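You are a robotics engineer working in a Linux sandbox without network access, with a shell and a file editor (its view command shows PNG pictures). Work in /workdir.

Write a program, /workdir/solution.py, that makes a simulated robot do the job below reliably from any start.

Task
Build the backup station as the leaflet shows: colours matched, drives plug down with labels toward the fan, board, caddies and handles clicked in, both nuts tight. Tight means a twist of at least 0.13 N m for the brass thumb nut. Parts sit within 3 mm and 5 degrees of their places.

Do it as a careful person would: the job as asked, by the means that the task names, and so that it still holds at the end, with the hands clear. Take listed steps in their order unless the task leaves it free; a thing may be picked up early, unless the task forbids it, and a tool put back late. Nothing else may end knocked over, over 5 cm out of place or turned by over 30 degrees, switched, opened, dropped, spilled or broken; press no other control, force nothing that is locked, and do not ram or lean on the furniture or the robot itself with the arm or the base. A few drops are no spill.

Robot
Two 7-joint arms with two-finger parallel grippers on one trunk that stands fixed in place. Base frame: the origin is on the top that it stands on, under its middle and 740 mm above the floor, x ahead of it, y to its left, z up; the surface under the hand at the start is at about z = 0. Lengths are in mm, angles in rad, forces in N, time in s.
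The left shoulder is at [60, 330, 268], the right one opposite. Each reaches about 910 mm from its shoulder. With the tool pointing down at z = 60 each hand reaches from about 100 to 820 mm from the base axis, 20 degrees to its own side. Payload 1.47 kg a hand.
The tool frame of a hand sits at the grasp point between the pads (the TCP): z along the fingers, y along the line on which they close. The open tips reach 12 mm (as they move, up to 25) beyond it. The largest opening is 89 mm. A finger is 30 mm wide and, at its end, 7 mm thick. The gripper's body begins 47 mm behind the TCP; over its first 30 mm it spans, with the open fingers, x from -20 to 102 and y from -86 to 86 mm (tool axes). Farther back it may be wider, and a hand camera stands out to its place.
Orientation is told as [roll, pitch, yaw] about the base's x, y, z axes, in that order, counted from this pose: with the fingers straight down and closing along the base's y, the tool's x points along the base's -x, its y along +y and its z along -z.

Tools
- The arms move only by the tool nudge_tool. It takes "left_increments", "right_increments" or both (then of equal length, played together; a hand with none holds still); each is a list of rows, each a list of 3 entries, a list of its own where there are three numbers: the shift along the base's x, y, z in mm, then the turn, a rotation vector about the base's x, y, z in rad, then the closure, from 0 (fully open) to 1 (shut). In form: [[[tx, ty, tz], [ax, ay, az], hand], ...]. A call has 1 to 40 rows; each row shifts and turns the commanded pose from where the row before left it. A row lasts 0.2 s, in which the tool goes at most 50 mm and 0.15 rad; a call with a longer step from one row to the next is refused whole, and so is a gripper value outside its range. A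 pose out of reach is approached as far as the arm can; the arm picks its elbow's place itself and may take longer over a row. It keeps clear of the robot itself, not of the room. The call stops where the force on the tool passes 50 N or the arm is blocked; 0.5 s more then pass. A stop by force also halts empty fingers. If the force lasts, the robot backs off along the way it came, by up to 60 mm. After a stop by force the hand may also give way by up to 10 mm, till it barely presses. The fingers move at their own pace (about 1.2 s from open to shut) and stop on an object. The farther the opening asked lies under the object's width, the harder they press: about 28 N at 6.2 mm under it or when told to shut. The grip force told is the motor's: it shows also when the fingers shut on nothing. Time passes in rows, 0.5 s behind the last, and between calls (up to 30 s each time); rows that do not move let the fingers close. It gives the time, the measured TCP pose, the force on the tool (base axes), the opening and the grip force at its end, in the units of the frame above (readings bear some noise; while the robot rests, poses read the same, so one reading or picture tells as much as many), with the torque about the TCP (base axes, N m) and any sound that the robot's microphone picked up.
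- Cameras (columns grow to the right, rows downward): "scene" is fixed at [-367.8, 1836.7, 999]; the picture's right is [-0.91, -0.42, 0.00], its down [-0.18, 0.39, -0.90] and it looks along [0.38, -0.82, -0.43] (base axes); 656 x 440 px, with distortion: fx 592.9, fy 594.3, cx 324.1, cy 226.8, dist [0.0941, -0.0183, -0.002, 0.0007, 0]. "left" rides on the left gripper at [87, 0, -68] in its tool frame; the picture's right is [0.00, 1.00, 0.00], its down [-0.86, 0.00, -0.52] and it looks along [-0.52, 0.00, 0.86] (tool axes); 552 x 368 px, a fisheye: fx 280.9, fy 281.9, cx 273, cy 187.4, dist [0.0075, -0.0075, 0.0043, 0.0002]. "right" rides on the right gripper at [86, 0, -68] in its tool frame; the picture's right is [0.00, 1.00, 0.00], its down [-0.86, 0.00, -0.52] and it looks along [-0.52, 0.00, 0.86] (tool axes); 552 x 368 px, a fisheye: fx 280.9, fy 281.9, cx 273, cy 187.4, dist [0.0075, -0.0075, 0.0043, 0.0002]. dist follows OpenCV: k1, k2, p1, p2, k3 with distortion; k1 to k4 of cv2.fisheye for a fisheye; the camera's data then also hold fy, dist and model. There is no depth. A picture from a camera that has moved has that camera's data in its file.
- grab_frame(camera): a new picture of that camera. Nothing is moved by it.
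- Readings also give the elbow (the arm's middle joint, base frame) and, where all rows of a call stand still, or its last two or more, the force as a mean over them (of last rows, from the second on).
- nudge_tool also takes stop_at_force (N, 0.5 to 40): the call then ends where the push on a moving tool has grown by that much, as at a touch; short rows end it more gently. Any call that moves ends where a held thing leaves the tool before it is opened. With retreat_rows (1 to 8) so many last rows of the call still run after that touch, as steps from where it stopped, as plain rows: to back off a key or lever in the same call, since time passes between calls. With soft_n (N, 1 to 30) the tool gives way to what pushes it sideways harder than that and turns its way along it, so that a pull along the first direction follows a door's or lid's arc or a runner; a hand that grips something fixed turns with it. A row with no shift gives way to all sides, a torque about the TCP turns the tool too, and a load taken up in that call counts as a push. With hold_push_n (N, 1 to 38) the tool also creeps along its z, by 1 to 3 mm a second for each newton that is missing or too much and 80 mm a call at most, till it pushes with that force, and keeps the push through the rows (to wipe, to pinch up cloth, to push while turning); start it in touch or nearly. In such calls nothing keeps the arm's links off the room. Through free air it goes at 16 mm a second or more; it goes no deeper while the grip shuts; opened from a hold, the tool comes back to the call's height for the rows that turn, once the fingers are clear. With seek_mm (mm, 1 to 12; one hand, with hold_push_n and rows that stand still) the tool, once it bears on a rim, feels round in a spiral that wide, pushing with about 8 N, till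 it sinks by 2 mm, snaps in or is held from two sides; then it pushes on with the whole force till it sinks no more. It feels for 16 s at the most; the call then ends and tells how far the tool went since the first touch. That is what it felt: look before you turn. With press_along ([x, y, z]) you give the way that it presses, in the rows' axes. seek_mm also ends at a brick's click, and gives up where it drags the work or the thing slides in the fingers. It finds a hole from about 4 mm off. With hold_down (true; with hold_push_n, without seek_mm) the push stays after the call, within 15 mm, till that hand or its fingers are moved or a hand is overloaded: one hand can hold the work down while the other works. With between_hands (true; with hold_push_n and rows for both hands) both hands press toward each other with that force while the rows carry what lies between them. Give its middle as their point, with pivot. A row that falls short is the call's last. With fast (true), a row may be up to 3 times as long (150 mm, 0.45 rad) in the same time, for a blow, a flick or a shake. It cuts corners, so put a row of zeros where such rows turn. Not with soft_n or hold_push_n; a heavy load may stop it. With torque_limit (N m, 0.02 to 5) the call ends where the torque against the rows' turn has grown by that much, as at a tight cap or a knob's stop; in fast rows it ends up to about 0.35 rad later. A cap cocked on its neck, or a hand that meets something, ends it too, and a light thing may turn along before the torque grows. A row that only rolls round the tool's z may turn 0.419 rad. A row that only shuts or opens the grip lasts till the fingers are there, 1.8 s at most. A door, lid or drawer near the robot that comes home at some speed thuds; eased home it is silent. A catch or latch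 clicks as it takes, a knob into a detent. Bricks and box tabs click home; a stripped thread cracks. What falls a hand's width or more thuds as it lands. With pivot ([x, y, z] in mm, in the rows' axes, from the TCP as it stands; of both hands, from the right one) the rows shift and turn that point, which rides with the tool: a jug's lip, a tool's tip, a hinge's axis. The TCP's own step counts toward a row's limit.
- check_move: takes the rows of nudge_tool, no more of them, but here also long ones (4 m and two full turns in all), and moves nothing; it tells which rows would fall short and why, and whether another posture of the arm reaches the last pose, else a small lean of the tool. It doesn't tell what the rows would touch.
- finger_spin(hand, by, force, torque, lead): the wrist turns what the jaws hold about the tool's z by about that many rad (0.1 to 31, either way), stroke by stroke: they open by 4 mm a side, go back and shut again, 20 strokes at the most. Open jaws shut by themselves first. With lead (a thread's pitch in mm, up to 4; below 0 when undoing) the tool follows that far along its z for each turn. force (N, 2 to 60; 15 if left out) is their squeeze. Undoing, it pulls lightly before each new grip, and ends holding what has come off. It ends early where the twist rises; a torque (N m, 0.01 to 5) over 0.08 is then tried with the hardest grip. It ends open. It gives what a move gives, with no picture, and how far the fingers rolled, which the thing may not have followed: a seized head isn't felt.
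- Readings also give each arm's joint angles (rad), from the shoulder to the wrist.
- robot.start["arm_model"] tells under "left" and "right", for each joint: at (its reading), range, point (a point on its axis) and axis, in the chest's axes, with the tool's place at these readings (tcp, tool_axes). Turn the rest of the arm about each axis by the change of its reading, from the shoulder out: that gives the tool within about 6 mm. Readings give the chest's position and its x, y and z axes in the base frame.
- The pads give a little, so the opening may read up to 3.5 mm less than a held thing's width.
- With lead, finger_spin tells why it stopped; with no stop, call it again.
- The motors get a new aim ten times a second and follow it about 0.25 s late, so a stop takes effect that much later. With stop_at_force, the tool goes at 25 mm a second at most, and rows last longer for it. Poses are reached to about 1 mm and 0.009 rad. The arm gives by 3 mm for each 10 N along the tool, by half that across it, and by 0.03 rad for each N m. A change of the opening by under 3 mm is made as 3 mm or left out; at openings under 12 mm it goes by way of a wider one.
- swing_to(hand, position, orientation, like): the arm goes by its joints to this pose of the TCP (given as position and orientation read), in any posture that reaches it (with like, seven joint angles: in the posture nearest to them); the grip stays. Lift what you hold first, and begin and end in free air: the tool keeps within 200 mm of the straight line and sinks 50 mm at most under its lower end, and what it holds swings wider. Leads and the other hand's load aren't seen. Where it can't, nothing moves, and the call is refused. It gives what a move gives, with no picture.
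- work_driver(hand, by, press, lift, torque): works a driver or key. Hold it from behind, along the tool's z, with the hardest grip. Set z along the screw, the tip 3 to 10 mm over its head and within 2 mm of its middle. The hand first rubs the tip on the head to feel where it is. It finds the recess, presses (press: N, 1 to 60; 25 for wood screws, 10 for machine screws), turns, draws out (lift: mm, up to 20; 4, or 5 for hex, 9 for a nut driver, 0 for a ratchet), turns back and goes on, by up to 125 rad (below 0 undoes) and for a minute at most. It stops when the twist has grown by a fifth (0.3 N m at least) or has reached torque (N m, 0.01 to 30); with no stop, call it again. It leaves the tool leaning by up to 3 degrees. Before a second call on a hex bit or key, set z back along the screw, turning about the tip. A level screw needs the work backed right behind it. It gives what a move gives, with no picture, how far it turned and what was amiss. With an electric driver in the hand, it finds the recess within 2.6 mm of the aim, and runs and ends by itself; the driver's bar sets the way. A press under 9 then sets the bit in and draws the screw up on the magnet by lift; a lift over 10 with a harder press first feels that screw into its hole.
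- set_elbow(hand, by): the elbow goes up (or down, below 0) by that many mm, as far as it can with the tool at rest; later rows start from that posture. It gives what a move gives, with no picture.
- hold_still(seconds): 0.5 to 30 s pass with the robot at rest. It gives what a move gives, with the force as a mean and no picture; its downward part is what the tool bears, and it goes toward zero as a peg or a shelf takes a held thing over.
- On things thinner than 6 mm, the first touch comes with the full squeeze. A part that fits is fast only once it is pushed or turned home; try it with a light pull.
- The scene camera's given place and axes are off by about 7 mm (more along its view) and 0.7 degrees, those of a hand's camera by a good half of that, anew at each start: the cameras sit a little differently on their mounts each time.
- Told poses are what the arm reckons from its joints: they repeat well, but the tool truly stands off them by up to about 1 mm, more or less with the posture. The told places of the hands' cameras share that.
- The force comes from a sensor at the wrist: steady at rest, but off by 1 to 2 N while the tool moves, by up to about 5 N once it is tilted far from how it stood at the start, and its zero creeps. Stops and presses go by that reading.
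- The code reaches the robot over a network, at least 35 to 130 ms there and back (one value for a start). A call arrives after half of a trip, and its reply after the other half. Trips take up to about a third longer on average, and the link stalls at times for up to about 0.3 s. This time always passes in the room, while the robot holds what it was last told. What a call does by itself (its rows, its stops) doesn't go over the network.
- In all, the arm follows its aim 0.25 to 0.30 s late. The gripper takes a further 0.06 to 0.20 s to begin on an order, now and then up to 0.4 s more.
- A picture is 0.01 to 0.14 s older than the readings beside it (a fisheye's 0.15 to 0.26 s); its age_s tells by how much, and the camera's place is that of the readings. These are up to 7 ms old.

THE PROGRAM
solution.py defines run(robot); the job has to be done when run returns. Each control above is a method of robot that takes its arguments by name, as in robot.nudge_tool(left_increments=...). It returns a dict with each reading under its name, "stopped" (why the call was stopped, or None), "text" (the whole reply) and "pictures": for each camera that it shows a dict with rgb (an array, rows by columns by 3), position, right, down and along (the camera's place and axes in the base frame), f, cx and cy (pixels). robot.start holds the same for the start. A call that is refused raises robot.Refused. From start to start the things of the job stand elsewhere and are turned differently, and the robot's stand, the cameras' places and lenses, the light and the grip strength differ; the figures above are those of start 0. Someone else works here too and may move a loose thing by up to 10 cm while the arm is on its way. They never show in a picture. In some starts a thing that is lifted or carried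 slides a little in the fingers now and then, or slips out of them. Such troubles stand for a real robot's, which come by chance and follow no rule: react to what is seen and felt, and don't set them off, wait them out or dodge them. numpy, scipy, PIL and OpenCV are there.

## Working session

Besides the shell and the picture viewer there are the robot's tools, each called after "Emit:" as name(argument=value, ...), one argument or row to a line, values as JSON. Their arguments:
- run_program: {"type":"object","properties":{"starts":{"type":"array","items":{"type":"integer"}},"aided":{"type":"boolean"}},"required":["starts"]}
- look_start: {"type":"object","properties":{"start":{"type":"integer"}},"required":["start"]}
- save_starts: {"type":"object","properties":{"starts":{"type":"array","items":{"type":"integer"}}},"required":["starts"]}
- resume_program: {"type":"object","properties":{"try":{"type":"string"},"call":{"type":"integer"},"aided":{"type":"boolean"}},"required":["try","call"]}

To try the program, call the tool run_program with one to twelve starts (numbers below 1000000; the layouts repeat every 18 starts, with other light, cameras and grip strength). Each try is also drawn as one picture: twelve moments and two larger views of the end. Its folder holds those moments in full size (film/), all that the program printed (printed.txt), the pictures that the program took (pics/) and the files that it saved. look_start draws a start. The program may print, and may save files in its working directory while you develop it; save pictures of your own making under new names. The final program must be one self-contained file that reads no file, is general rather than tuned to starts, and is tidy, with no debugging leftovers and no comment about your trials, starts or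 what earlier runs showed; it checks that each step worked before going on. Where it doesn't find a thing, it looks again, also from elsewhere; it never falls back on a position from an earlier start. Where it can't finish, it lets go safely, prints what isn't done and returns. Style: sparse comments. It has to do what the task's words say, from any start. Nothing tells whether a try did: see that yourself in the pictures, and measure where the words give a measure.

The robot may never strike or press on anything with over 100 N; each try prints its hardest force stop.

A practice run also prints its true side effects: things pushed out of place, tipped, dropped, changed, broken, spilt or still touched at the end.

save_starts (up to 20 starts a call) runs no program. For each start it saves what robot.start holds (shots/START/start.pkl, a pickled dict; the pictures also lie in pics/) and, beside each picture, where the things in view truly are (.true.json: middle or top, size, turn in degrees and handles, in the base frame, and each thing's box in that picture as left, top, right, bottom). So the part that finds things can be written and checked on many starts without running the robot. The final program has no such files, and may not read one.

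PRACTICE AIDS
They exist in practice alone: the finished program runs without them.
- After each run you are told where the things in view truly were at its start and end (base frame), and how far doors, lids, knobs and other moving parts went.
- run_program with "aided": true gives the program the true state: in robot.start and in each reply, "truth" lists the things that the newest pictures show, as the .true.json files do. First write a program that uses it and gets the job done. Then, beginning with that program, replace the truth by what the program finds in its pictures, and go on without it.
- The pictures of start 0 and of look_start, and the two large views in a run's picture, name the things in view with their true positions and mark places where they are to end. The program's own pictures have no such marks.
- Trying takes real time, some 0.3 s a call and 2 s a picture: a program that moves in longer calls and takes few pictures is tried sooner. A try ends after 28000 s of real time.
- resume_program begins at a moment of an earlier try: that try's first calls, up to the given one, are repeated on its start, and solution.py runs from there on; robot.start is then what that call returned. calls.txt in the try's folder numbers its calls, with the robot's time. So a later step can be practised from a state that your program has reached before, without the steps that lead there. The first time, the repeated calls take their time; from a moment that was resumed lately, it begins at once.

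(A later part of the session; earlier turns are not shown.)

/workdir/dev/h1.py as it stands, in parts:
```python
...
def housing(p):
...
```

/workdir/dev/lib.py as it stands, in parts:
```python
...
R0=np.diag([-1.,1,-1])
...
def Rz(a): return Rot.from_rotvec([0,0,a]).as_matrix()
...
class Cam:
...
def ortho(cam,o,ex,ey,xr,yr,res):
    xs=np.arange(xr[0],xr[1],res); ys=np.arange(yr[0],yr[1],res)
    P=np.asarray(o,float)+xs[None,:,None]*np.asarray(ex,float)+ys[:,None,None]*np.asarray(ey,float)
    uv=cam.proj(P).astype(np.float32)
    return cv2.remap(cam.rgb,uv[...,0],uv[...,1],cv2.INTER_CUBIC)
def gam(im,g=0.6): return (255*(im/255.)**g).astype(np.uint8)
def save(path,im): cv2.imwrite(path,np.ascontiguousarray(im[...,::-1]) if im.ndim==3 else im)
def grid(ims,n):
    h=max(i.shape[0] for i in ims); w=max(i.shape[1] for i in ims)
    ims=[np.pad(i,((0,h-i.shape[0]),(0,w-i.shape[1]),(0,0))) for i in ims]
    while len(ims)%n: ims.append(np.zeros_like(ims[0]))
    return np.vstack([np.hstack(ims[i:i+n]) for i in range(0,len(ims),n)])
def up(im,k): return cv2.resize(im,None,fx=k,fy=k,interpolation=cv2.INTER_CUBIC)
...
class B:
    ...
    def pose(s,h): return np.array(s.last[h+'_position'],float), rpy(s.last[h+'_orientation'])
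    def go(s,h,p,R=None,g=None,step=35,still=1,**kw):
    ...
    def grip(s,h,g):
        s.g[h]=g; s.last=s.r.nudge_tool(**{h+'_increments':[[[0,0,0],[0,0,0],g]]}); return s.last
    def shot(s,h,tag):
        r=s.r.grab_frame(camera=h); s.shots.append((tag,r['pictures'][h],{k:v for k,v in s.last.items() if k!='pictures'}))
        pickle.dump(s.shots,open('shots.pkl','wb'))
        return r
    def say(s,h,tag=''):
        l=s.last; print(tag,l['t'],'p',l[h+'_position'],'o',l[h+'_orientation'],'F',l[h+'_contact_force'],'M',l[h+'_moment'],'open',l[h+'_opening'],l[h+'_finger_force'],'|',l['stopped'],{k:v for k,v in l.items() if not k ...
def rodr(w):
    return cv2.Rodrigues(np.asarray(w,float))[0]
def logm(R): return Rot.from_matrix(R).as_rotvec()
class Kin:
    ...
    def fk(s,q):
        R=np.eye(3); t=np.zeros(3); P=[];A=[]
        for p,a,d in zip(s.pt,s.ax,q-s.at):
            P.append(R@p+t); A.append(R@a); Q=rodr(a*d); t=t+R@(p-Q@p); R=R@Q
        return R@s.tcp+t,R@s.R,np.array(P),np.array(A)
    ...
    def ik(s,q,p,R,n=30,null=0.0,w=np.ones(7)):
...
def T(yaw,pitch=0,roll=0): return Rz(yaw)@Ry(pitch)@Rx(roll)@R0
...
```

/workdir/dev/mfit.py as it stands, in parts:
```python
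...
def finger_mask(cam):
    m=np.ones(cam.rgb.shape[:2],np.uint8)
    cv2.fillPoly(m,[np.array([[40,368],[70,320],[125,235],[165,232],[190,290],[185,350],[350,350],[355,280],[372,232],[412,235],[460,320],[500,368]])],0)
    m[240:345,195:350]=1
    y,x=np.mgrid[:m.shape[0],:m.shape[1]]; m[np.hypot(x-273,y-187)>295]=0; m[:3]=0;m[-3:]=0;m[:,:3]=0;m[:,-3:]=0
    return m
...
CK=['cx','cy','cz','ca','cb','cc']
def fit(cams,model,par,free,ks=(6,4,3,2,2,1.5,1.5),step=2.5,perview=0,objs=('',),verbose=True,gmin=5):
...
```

```bash
cd /workdir; head -12 runs/004_start1/printed.txt | cut -c1-300; python3 -c "
import sys; sys.path.insert(0,'dev')
from lib import *
S=pickle.load(open('runs/004_start1/shots.pkl','rb'))
for i,(t,p,l) in enumerate(S):
  h='right' if i<6 or i>37 else 'left'
  if i<6 or i%2==0: print(i,t,h,l[h+'_position'],l[h+'_orientation'],l[h+'_joint angles'],l[h+'_elbow'])
ims=[up(gam(p['rgb'][::-1,::-1],0.7),1.2) for t,p,l in S]
save('/tmp/a.png',grid(ims[:5]+[ims[8]],3))
"; ls runs/004_start1/film
```

```text
elbow left [0.637, -0.466, -0.204, 2.271, -0.093, 1.33, -2.665] [0.637, -0.466, -0.204, 2.269, -0.093, 1.33, -2.665] [-3.0, 389.9, 553.2] 0.9 None
elbow right [0.265, -0.51, -0.017, 2.309, -0.009, 1.342, -2.889] [0.265, -0.51, -0.017, 2.309, -0.009, 1.342, -2.889] [-32.9, -356.0, 548.9] 1.0 None
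go [ 400 -130  330] stopped stopped in row 4 (right hand): the arm was blocked (forearm on something outside); the commanded pose is now the measured one [-0.2  0.   0.1] [ -12.2 -108.9  -26.9]
elbow left [0.288, -0.29, 0.206, 2.04, 0.068, 1.391, 0.476] [0.288, -0.29, 0.206, 2.04, 0.068, 1.391, 0.476] [24.1, 329.0, 564.1] 1.1 None
go [ 380 -250  300] stopped stopped in row 2 (right hand): the arm was blocked (forearm on something outside); the commanded pose is now the measured one [0.1 0.  0.4] [7.7 9.1 2.8]
go [ 380 -250  300] stopped stopped in row 2 (right hand): the arm was blocked (forearm on something outside); the commanded pose is now the measured one [0.2 0.  0.2] [8.1 8.  2.5]
elbow right [0.389, -0.574, -0.134, 2.372, -0.012, 1.23, -3.067] [0.389, -0.572, -0.134, 2.372, -0.012, 1.23, -3.068] [-44.0, -380.2, 541.9] 0.9 None
 24.5 p [399.2, 129.3, 329.5] o [0.007, -0.009, -3.138] F [0.0, 0.2, 0.3] M [-0.02, -0.01, 0.0] open 61.9 0.0 | None {'the right forearm leant on something, up to 31 N': '', 'hardest press of base, trunk or arm so far': '248 N', 'stops so far': 3}
 26.1 p [399.1, 129.5, 329.5] o [0.007, -0.009, -3.138] F [-0.3, 0.3, 0.1] M [-0.04, -0.05, 0.0] open 36.1 0.0 | None {'the right forearm leant on something, up to 31 N': '', 'hardest press of base, trunk or arm so far': '248 N', 'stops so far': 3}
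 27.5 p [399.1, 129.7, 329.4] o [0.007, -0.009, -3.138] F [-0.1, 0.0, 0.1] M [0.0, -0.02, 0.0] open 17.9 0.1 | None {'the right forearm leant on something, up to 32 N': '', 'hardest press of base, trunk or arm so far': '248 N', 'stops so far': 3}
 28.9 p [398.9, 129.1, 329.1] o [0.009, -0.009, -3.138] F [-0.3, 0.2, 0.5] M [-0.03, -0.05, 0.0] open 0.0 23.0 | None {'the right forearm leant on something, up to 32 N': '', 'hardest press of base, trunk or arm so far': '248 N', 'stops so far': 3}
 31.1 p [399.6, 129.5, 329.7] o [0.01, -0.009, -3.138] F [-0.4, 0.5, -0.1] M [-0.07, -0.06, 0.0] open 88.8 0.0 | None {'the right forearm leant on something, up to 33 N': '', 'hardest press of base, trunk or arm so far': '248 N', 'stops so far': 3}
0 hand right [387.8, -238.9, 303.1] [0.077, -0.107, 0.194] [0.389, -0.576, -0.129, 2.374, -0.003, 1.227, -3.063] [-45.0, -380.0, 542.0]
1 hand right [387.5, -239.4, 302.5] [0.075, -0.105, 0.194] [0.389, -0.576, -0.131, 2.375, -0.005, 1.227, -3.061] [-44.0, -380.2, 541.9]
2 hand right [387.5, -239.3, 302.5] [0.075, -0.105, 0.194] [0.389, -0.576, -0.131, 2.375, -0.005, 1.227, -3.061] [-44.0, -380.2, 541.9]
3 hand right [387.6, -239.4, 302.6] [0.075, -0.105, 0.194] [0.389, -0.576, -0.131, 2.375, -0.005, 1.227, -3.061] [-44.0, -380.2, 541.9]
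4 hand right [387.6, -239.4, 302.6] [0.075, -0.105, 0.194] [0.389, -0.576, -0.131, 2.375, -0.005, 1.227, -3.061] [-44.0, -380.2, 541.9]
5 fing right [388.1, -242.4, 302.2] [0.068, -0.103, 0.197] [0.389, -0.572, -0.134, 2.372, -0.012, 1.23, -3.068] [-44.0, -380.2, 541.9]
6 fing left [399.1, 129.5, 329.5] [0.007, -0.009, -3.138] [0.288, -0.291, 0.206, 2.042, 0.07, 1.391, 0.476] [24.1, 330.1, 562.9]
8 fing left [398.9, 129.1, 329.1] [0.009, -0.009, -3.138] [0.288, -0.291, 0.206, 2.042, 0.07, 1.389, 0.476] [23.0, 330.0, 563.1]
10 hous left [471.3, 9.4, 195.8] [-0.007, -0.007, 3.14] [0.37, 0.216, 0.318, 1.878, -0.079, 1.068, 0.716] [157.9, 273.8, 544.1]
12 hous left [475.9, 2.6, 189.5] [-0.002, -0.004, -1.57] [0.508, 0.234, 0.171, 1.866, -0.042, 1.045, 2.267] [158.9, 265.0, 540.9]
14 hous left [475.5, 4.2, 189.6] [-0.002, -0.004, 1.571] [0.131, 0.269, 0.588, 1.868, -0.175, 1.056, -0.782] [174.9, 285.8, 539.1]
16 hous left [450.0, 3.2, 180.6] [-0.002, 0.405, 0.0] [-0.044, 0.581, 0.826, 1.578, -0.141, 1.456, -2.346] [251.9, 299.8, 492.9]
18 drives left [498.0, 227.7, 149.8] [0.0, 0.009, 0.0] [-0.531, 0.056, 0.764, 2.231, -0.047, 0.88, -2.876] [125.0, 325.9, 558.0]
20 drives left [499.8, 350.5, 149.6] [-0.002, 0.0, 0.003] [-1.566, 0.154, 1.543, 2.271, -0.197, 0.876, -3.035] [113.1, 376.0, 557.1]
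22 drives left [485.7, 169.9, 150.0] [0.003, -0.002, 1.572] [-1.644, -0.124, 1.984, 2.217, 0.147, 0.883, -1.319] [112.0, 276.0, 556.0]
24 drives left [470.6, 290.1, 149.8] [-0.002, -0.005, 3.14] [-1.756, 0.262, 1.885, 2.36, -0.323, 0.897, 0.346] [98.0, 398.0, 555.0]
26 drives left [484.6, 170.0, 150.1] [0.003, 0.0, -1.571] [-1.792, -0.08, 2.142, 2.227, 0.087, 0.869, 1.866] [114.0, 289.0, 558.0]
28 handle left [235.3, 241.6, 71.8] [0.004, 0.0, -3.136] [-2.436, 0.836, 2.749, 3.161, -0.398, 0.815, 0.719] [-67.9, 465.0, 501.1]
30 handle left [203.7, 239.4, 49.3] [-0.002, -0.494, 2.356] [-2.04, 0.251, 2.651, 2.861, -0.215, 1.011, 0.028] [69.3, 366.1, 563.0]
32 handle left [337.5, 170.6, 49.6] [0.005, -0.003, 1.566] [-1.885, 0.155, 2.365, 2.772, -0.232, 0.499, -0.887] [91.9, 349.1, 563.2]
34 lid left [330.3, 10.2, 89.0] [0.003, 0.002, 0.003] [-1.349, -0.105, 2.22, 2.409, 0.131, 0.677, -2.365] [87.0, 259.9, 556.0]
36 lid left [270.4, 8.9, 89.5] [-0.002, 0.002, 3.14] [-1.302, 0.065, 2.29, 2.538, -0.086, 0.649, 1.056] [94.1, 304.8, 563.0]
38 hous right [389.9, -244.1, 300.5] [0.068, -0.103, 0.199] [0.389, -0.569, -0.141, 2.374, -0.016, 1.225, -3.074] [-43.0, -379.9, 543.1]
40 hous right [476.3, 3.8, 189.3] [-0.002, 0.0, -1.573] [0.429, 0.253, 0.269, 1.845, -0.075, 1.054, -0.84] [166.0, -266.0, 538.9]
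42 hous right [476.6, 2.6, 190.0] [-0.004, -0.002, 1.571] [0.784, 0.241, -0.12, 1.854, 0.031, 1.045, 2.224] [149.8, -248.8, 539.9]
44 hous right [449.4, 2.2, 179.8] [0.003, 0.396, 0.702] [0.918, 0.536, -0.286, 1.443, 0.124, 1.581, 3.058] [189.1, -186.1, 494.1]
46 rack right [389.4, -360.0, 150.0] [0.0, -0.005, 0.299] [2.334, 0.48, -2.433, 2.634, 0.391, 0.918, 2.44] [15.0, -234.0, 546.0]
48 rack right [390.5, -300.3, 149.7] [0.0, 0.003, 1.574] [2.562, 0.454, -2.478, 2.63, 0.344, 0.909, 1.382] [0.9, -253.2, 550.0]
50 rack right [380.8, -381.2, 149.9] [0.002, 0.0, -3.142] [2.431, 0.452, -2.592, 2.655, 0.293, 0.901, -0.391] [11.1, -251.9, 551.0]
52 rack right [390.4, -330.6, 150.2] [0.0, 0.0, -1.571] [2.534, 0.442, -2.543, 2.635, 0.312, 0.902, -1.822] [6.1, -257.0, 552.1]
00_0s.png
01_12s.png
02_29s.png
03_40s.png
04_54s.png
05_64s.png
06_81s.png
07_94s.png
08_108s.png
09_123s.png
10_147s.png
11_159s.png
```

View /tmp/a.png

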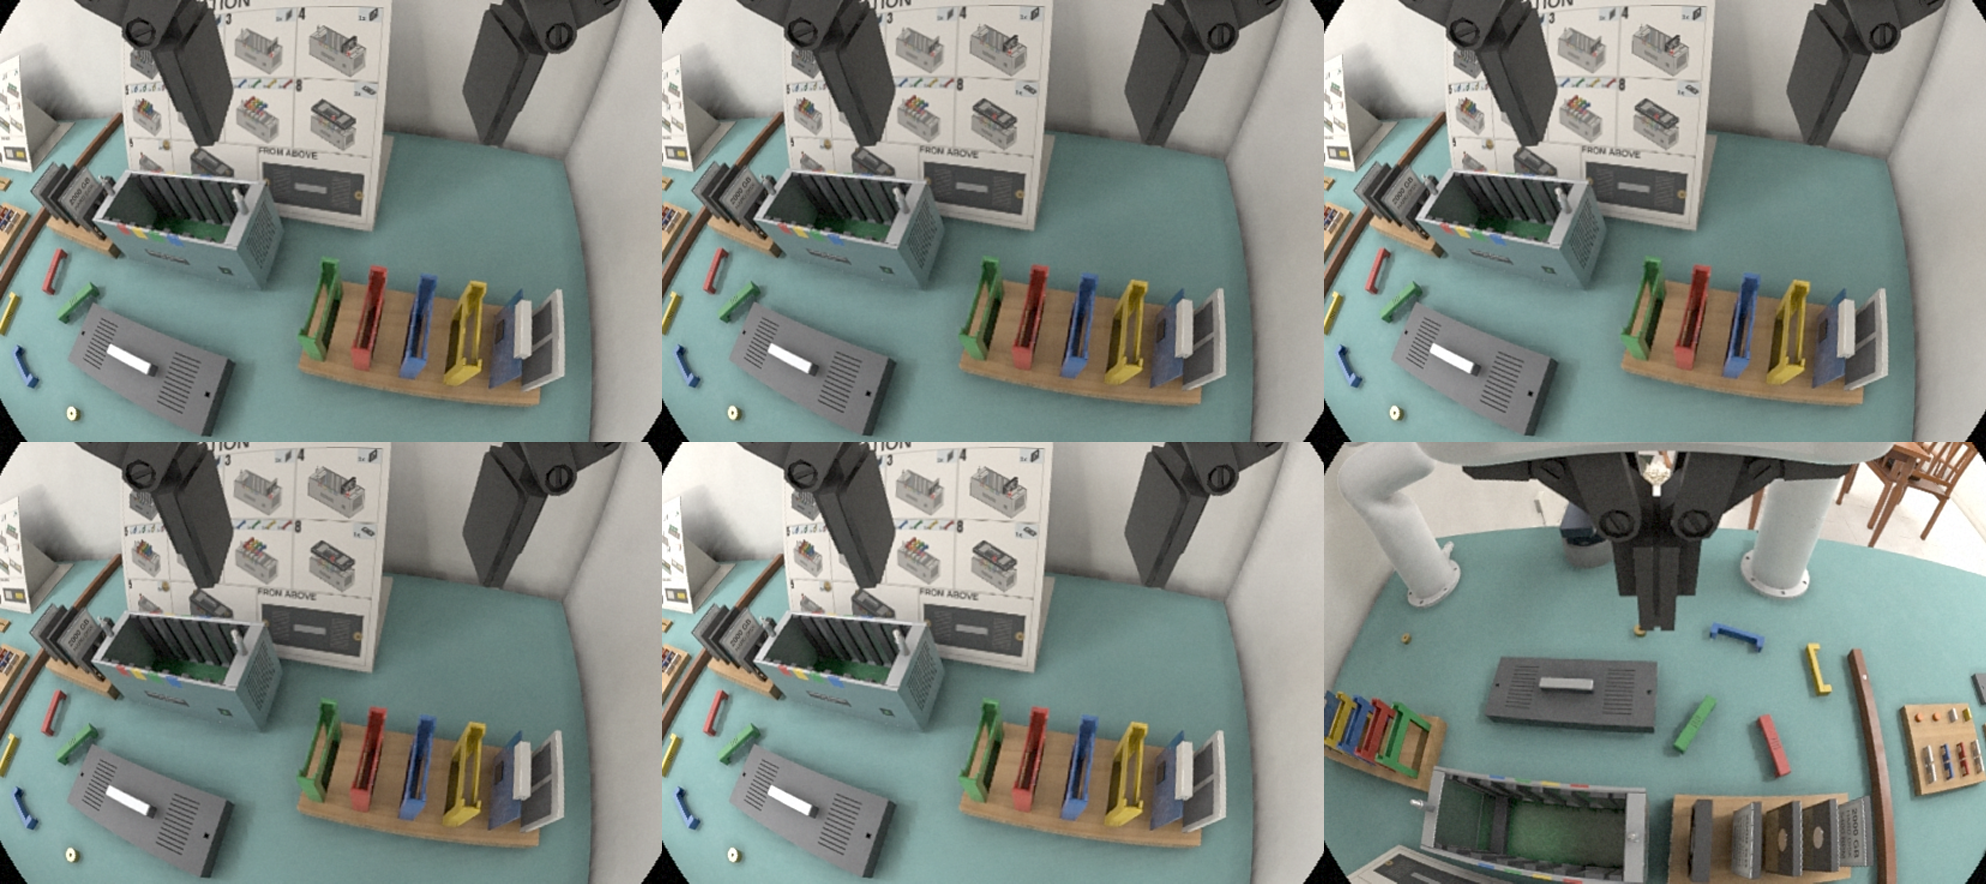

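```bash
cd /workdir
python3 -c "
import sys; sys.path.insert(0,'dev')
from lib import *
S=pickle.load(open('runs/004_start1/shots.pkl','rb'))
ims=[gam(p['rgb'][::-1,::-1],0.6) for t,p,l in S]
save('/tmp/a.png',grid([up(ims[i][90:,100:460],1.8) for i in (18,19,21,22,24,25)],3))
save('/tmp/b.png',grid([up(ims[i][90:300,150:400],2.4) for i in (28,29,30,31,32,33)],3))
save('/tmp/c.png',grid([up(ims[i][60:,60:500],1.45) for i in (34,35,47,51,52,53)],3))
"
```

```text
(no output)
```

View /tmp/a.png

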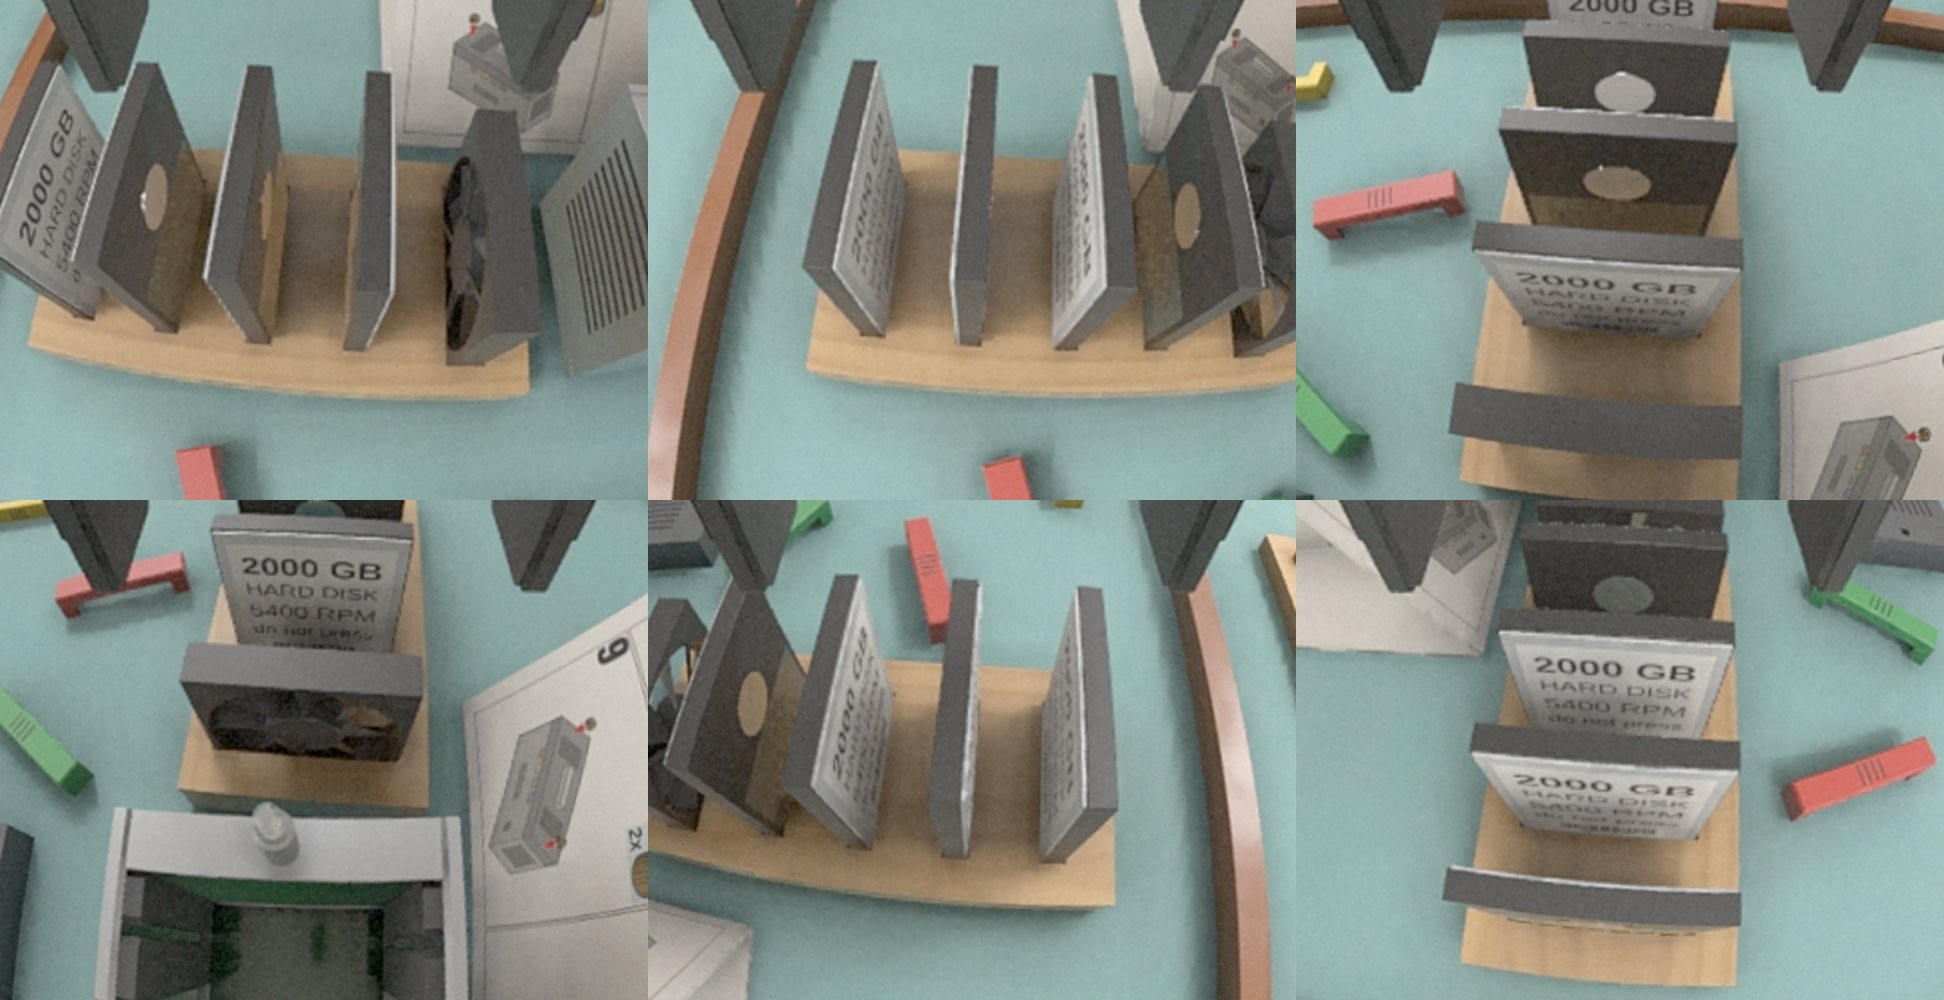

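View /tmp/b.png

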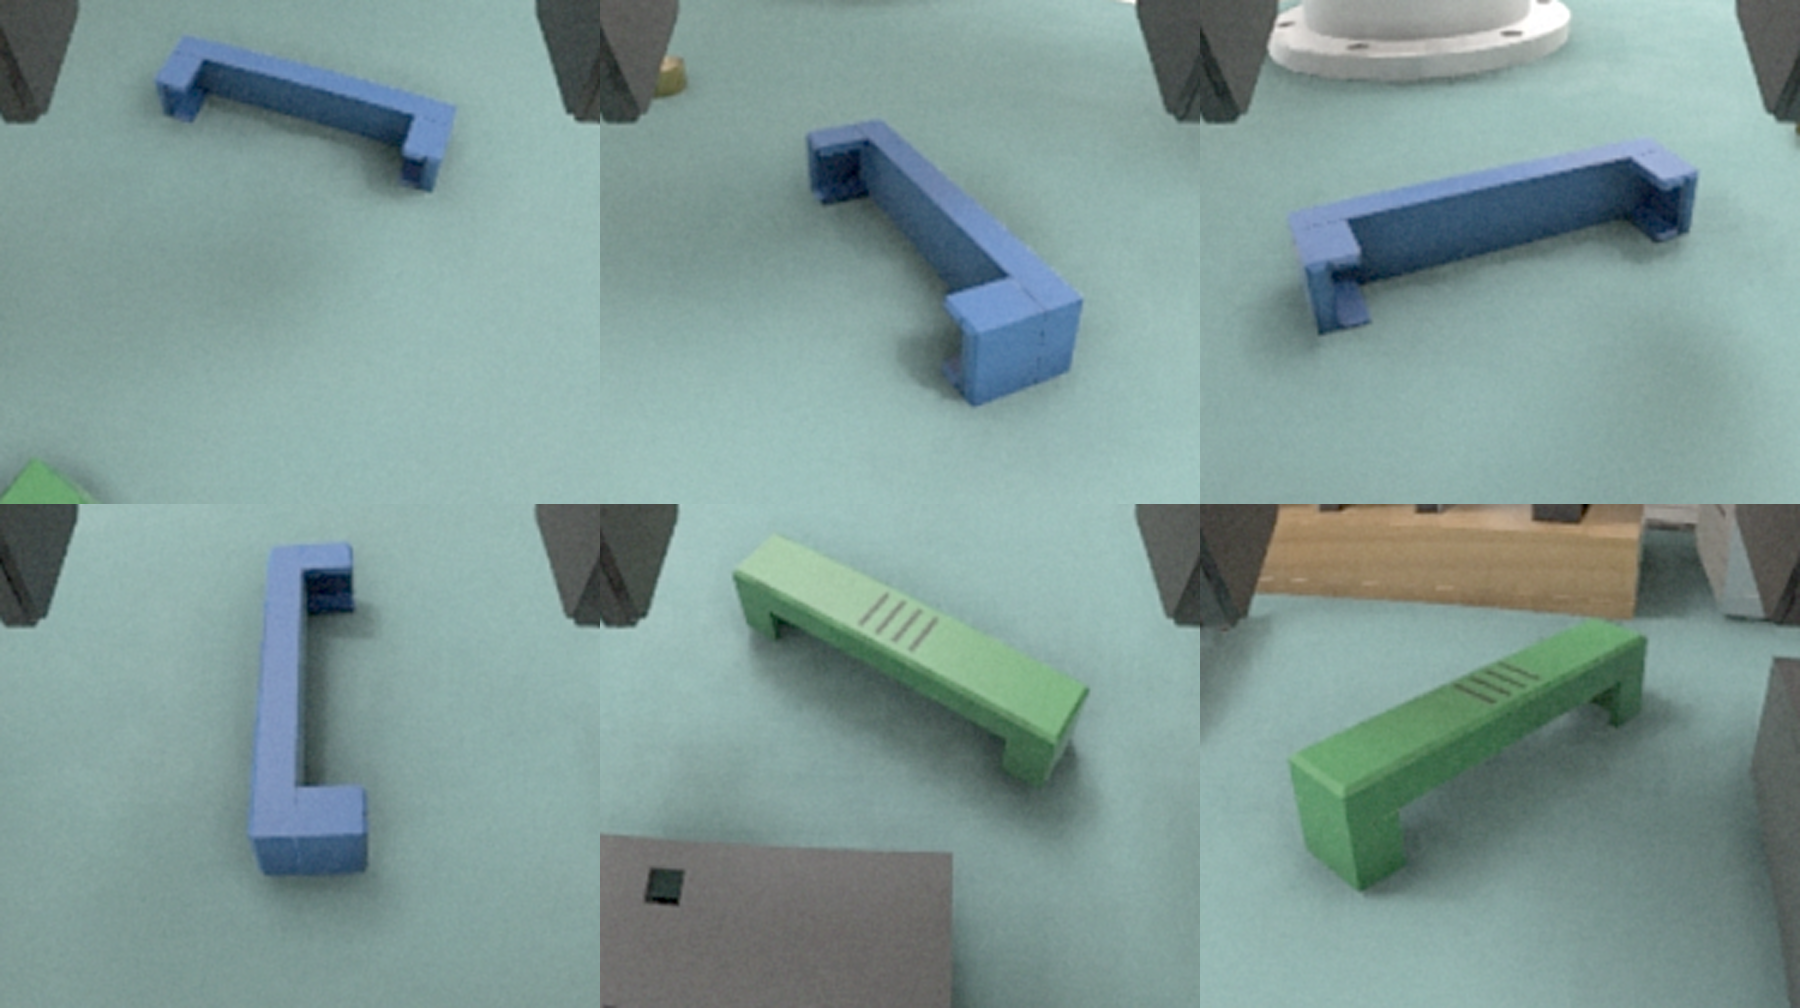

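View /tmp/c.png

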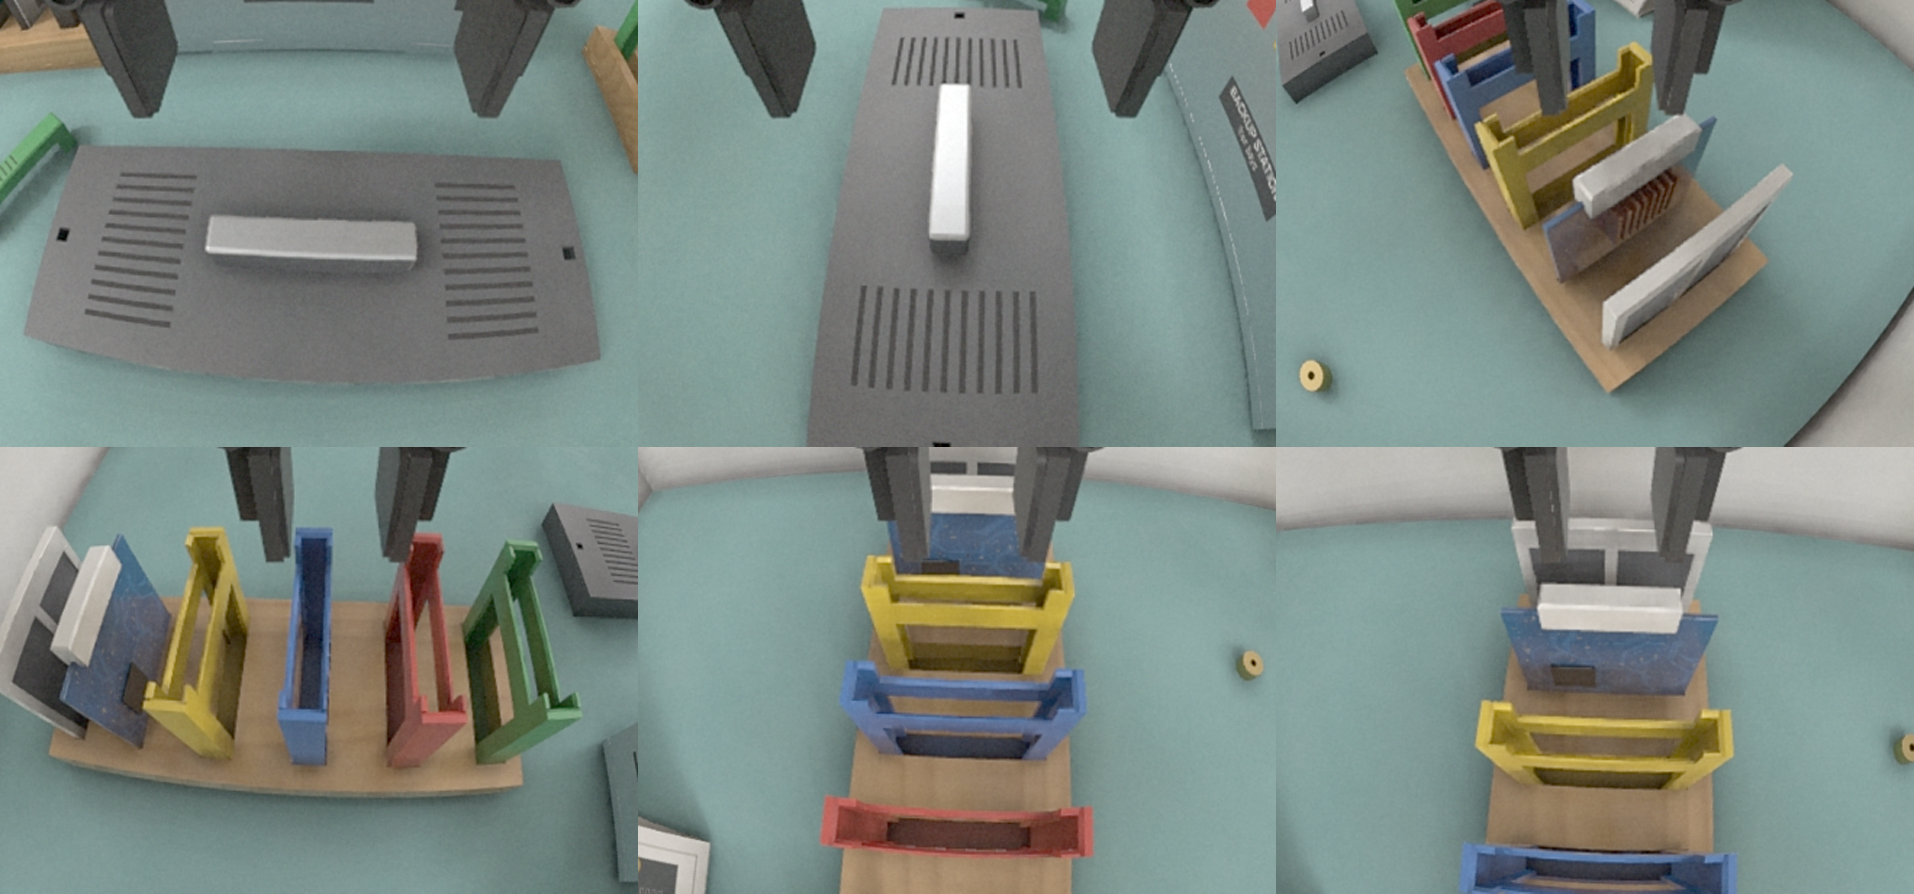

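```bash
cd /workdir/dev; cat > h2.py <<'E'
from mfit import *
from h1 import housing
S=pickle.load(open('../runs/004_start1/shots.pkl','rb'))
C=[Cam(p) for t,p,l in S]
base=dict(x=476,y=3,yaw=-91,H=100,L=112,W=45,wi=41,li=95.7,m0=-52,mp=28,mw=8.7)
out={}
for h,ids in (('left',list(range(9,16))+[16]),('right',range(40,45))):
    cams=[C[i] for i in ids if S[i][0]=='hous']
    best=None
    par,cc,pv=fit(cams,housing,base,['x','y','yaw']+CK[:3],ks=(14,12,10,8,8,6,6,5,4,3))
    par,cc,pv=fit(cams,housing,par,['x','y','yaw']+CK,ks=(4,3,3,2,2))
    par,cc,pv=fit(cams,housing,par,['x','y','yaw','H','li','m0','mp','mw','W','L']+CK,ks=(2,2,1.5,1.5),perview=3)
    print(pv.std(0)); out[h]=(par,cc)
pickle.dump(out,open('/tmp/h2.pkl','wb'))
def h3(p):
    s=[];b=[]
    for i in range(8):
        for v in (-1,1):
            s+=[[(p[f'r{i}a'],v*p['rv'],p['rz']),(p[f'r{i}b'],v*p['rv'],p['rz'])]]+[[(p[f'r{i}{e}'],v*(p['rv']+0.7),p['rz']),(p[f'r{i}{e}'],v*39,p['rz'])] for e in 'ab']*3
    s0,b=housing(p)
    return s,b
r=[-95,-84,-78,-61.8,-43.5,-33.7,-15.8,-5.3,12.5,23.2,40,52.3,69,80,87.6,95.6]
for par,cc in (out['left'],out['right'],pickle.load(open('/tmp/h1.pkl','rb'))):
    par={k:v for k,v in par.items() if k not in CK}; par.update(rv=35,rz=97); fr=['rv','rz']
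    for i in range(8): par[f'r{i}a']=r[2*i]; par[f'r{i}b']=r[2*i+1]; fr+=[f'r{i}a',f'r{i}b']
    fit(cc,h3,par,fr,ks=(2.5,2,2,1.5,1.5))
E
python3 h2.py
```

```text
n 2862 med 0.32 {'x': 475.4, 'y': 3.47, 'yaw': -90.76, 'cx': -1.58, 'cy': 5.54, 'cz': -5.09}
n 2844 med 0.266 {'x': 475.44, 'y': 3.54, 'yaw': -90.59, 'cx': -2.46, 'cy': 4.48, 'cz': -5.14, 'ca': -1.12, 'cb': 0.9, 'cc': -0.27}
n 2827 med 0.158 {'x': 475.53, 'y': 3.52, 'yaw': -90.73, 'H': 99.56, 'li': 96.78, 'm0': -52.34, 'mp': 28.3, 'mw': 8.82, 'W': 45.58, 'L': 113.13, 'cx': -2.1, 'cy': 4.46, 'cz': -6.68, 'ca': -1.05, 'cb': 0.51, 'cc': 0.07}
[0.09 0.11 0.17 0.16 0.11 0.12]
n 1884 med 0.394 {'x': 476.04, 'y': 2.54, 'yaw': -90.76, 'cx': 6.34, 'cy': -4.4, 'cz': -1.49}
n 1868 med 0.238 {'x': 475.97, 'y': 2.6, 'yaw': -90.58, 'cx': 3.66, 'cy': -3.09, 'cz': -1.94, 'ca': 1.26, 'cb': 2.86, 'cc': 0.8}
n 1861 med 0.152 {'x': 476.14, 'y': 2.66, 'yaw': -90.71, 'H': 103.52, 'li': 93.5, 'm0': -50.62, 'mp': 27.34, 'mw': 8.51, 'W': 44.05, 'L': 109.26, 'cx': 3.9, 'cy': -1.39, 'cz': -0.66, 'ca': 1.13, 'cb': 2.39, 'cc': 0.92}
[0.11 0.09 0.06 0.15 0.18 0.3 ]
n 1073 med 0.177 {'rv': 35.25, 'rz': 97.46, 'r0a': -95.15, 'r0b': -84.53, 'r1a': -78.05, 'r1b': -62.54, 'r2a': -43.61, 'r2b': -34.16, 'r3a': -15.76, 'r3b': -5.81, 'r4a': 12.13, 'r4b': 22.45, 'r5a': 40.17, 'r5b': 51.76, 'r6a': 69.01, 'r6b': 79.86, 'r7a': 87.52, 'r7b': 95.24}
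n 623 med 0.279 {'rv': 34.07, 'rz': 101.42, 'r0a': -94.97, 'r0b': -81.66, 'r1a': -75.08, 'r1b': -60.42, 'r2a': -42.02, 'r2b': -33.09, 'r3a': -14.99, 'r3b': -5.39, 'r4a': 11.61, 'r4b': 23.32, 'r5a': 38.5, 'r5b': 50.46, 'r6a': 67.21, 'r6b': 76.77, 'r7a': 85.0, 'r7b': 95.61}
n 1266 med 0.237 {'rv': 34.77, 'rz': 98.29, 'r0a': -94.16, 'r0b': -83.61, 'r1a': -76.97, 'r1b': -61.86, 'r2a': -43.11, 'r2b': -33.88, 'r3a': -15.04, 'r3b': -5.87, 'r4a': 12.11, 'r4b': 22.14, 'r5a': 39.71, 'r5b': 51.24, 'r6a': 67.44, 'r6b': 78.7, 'r7a': 86.67, 'r7b': 95.92}
```

```bash
cd /workdir/dev; cat > top.py <<'E'
from mfit import *
ims=[]
for i in range(18):
    s=pickle.load(open(f'../shots/{i}/start.pkl','rb')); out=None
    for h in ('left','right'):
        c=Cam(s['pictures'][h]); c.rgb=gam(c.rgb,0.7)*finger_mask(c)[...,None]
        im=ortho(c,[0,0,0],[0,-1,0],[-1,0,0],(-650,950),(-950,50),3.3)
        if out is None: out=im
        else:
            m=(im.max(2)>0)&((np.arange(im.shape[1])*3.3-650>150)[None]|(out.max(2)==0)); out[m]=im[m]
    P=lambda x,y:(int((650-y)/3.3),int((950-x)/3.3))
    for y in (330,-330): cv2.circle(out,P(60,y),19,(255,0,255),1)
    for y in range(-900,601,100): cv2.line(out,P(-50,y),P(-20 if y%500 else 20,y),(255,255,0),1)
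    cv2.putText(out,str(i),(5,20),0,0.7,(255,255,0),2); ims.append(out)
save('/tmp/a.png',grid(ims,4))
E
python3 top.py
```

```text
(no output)
```

View /tmp/a.png

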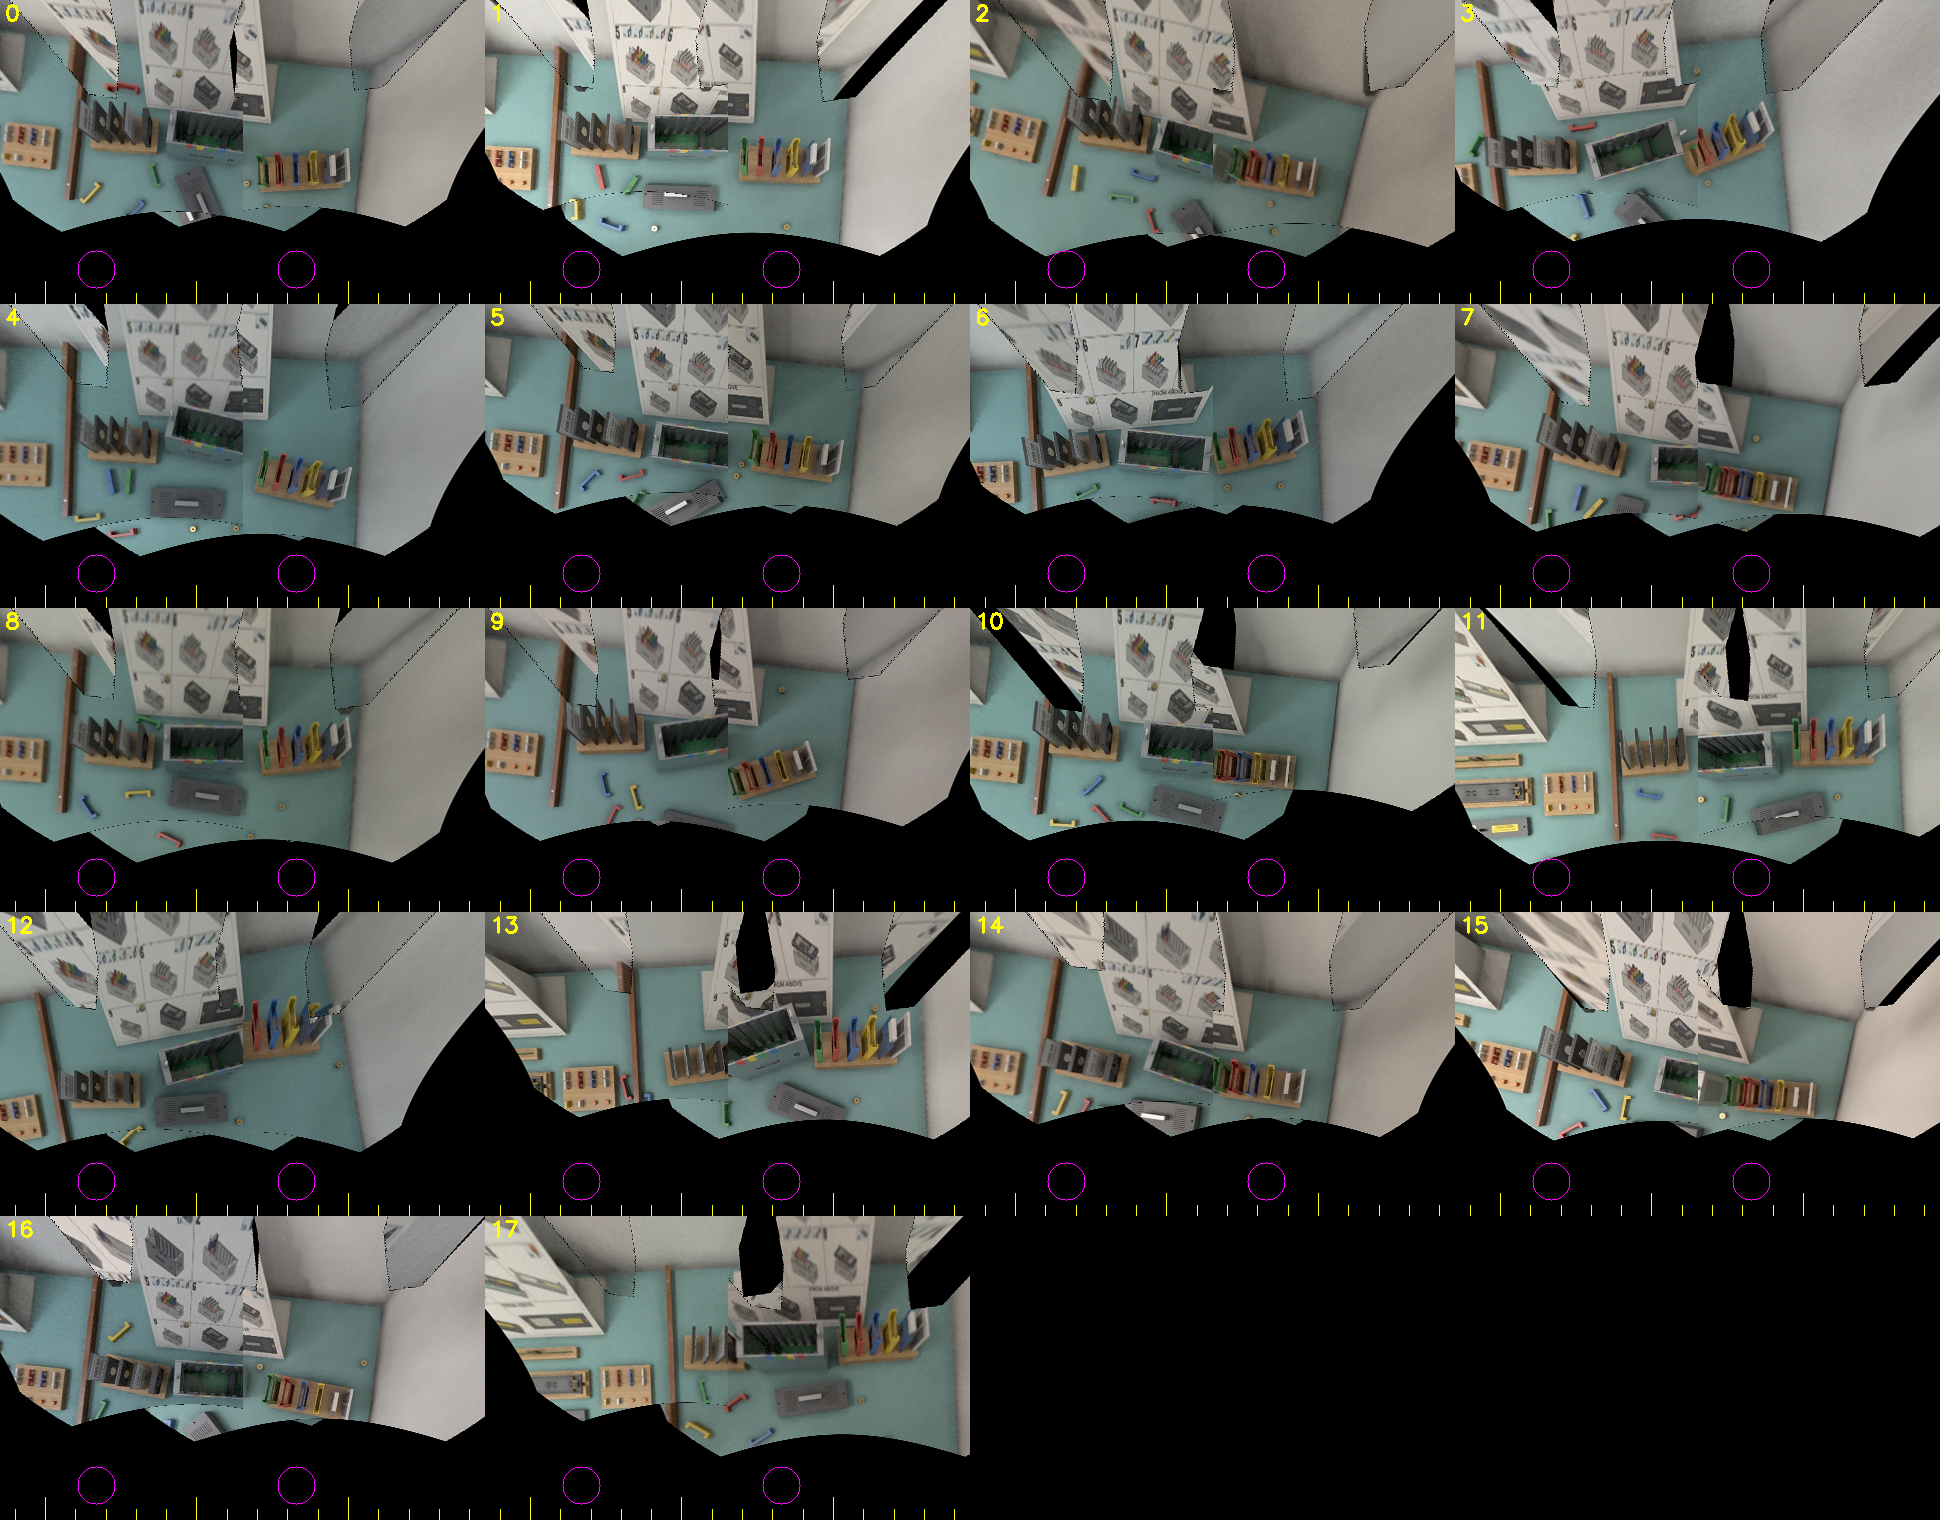

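```bash
cd /workdir; cat >> dev/lib.py <<'E'
def eul(R): return Rot.from_matrix(R@R0).as_euler('xyz')
def sol(K,q,p,R,lean=0.0):
    q=np.array(q,float); p0,R_,_,_=K.fk(q); w=logm(R@R_.T)
    for t in np.linspace(0,1,9)[1:]: q,e=K.ik(q,p0+(p-p0)*t,rodr(w*t)@R_,n=12,null=0.5)
    q,e=K.ik(q,p,R,n=60,null=0.5)
    q[6]=(q[6]+np.pi)%(2*np.pi)-np.pi
    return q,e
def swing(b,h,p,R,say=True):
    K=Kin(b.r.start,h); p=np.array(p,float); q,e=sol(K,b.last[h+'_joint angles'],p,R); t=b.last['t']
    try: b.last=b.r.swing_to(hand=h,position=p.tolist(),orientation=eul(R).tolist(),like=q.tolist())
    except b.r.Refused as ex: print('refused',p,q,ex); return False
    p1,R1=b.pose(h)
    if say: print('swing %.1fs'%(b.last['t']-t),q,'dq',np.abs(q-b.last[h+'_joint angles']).max().round(3),p1-p,logm(R1@R.T)*1000,b.last['stopped'] or '')
    return True
E
cat > solution.py <<'E'
import sys; sys.path.insert(0,'/workdir/dev')
from lib import *
pi=np.pi
def run(robot):
    b=B(robot); L,Rr='left','right'
    b.go(Rr,[400,-280,330],g=0.8)
    H=np.array([426,80,0.])
    rng=np.random.default_rng(0)
    swing(b,L,H+[0,0,260],T(pi))
    for yaw in (pi,1.5*pi,1.85*pi,pi/2,0.1*pi):
        for pt,ro,z in ((0,0,175),(-0.45,0,190),(0.4,0.0,180),(0,0.45,215),(0,-0.45,215)):
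            R=T(yaw,pt,ro); p=H+[0,0,z]+Rz(yaw)@[15,0,0]
            if swing(b,L,p,R): b.shot(L,'hous')
    swing(b,L,H+[0,0,200],T(pi))
    for d in ([0.3,0,0],)*5+([0,0.3,0],)*5+([0,0,0],)*2+([0,-1,0],)*3+([0,0,-1],)*3:
        b.last=robot.nudge_tool(left_increments=[[d,[0,0,0],0]]); print(d,b.last['left_position'],b.last['left_orientation'],b.last['left_joint angles'])
    b.last=robot.hold_still(seconds=2); b.say(L)
    swing(b,L,[420,130,300],T(0))
    swing(b,Rr,[400,-260,300],T(pi/2))
    swing(b,Rr,[400,-160,290],T(pi/2,-0.9)); b.grip(Rr,0); b.shot(Rr,'hand')
    swing(b,L,[420,130,300],T(pi/2)); b.shot(Rr,'hand');b.grip(L,0.8); b.shot(Rr,'hand')
    swing(b,L,[420,130,300],T(pi)); b.shot(Rr,'hand')
    swing(b,L,[420,130,300],T(1.5*pi)); b.shot(Rr,'hand'); b.grip(L,0); b.shot(Rr,'hand')
E
```

```text
(no output)
```

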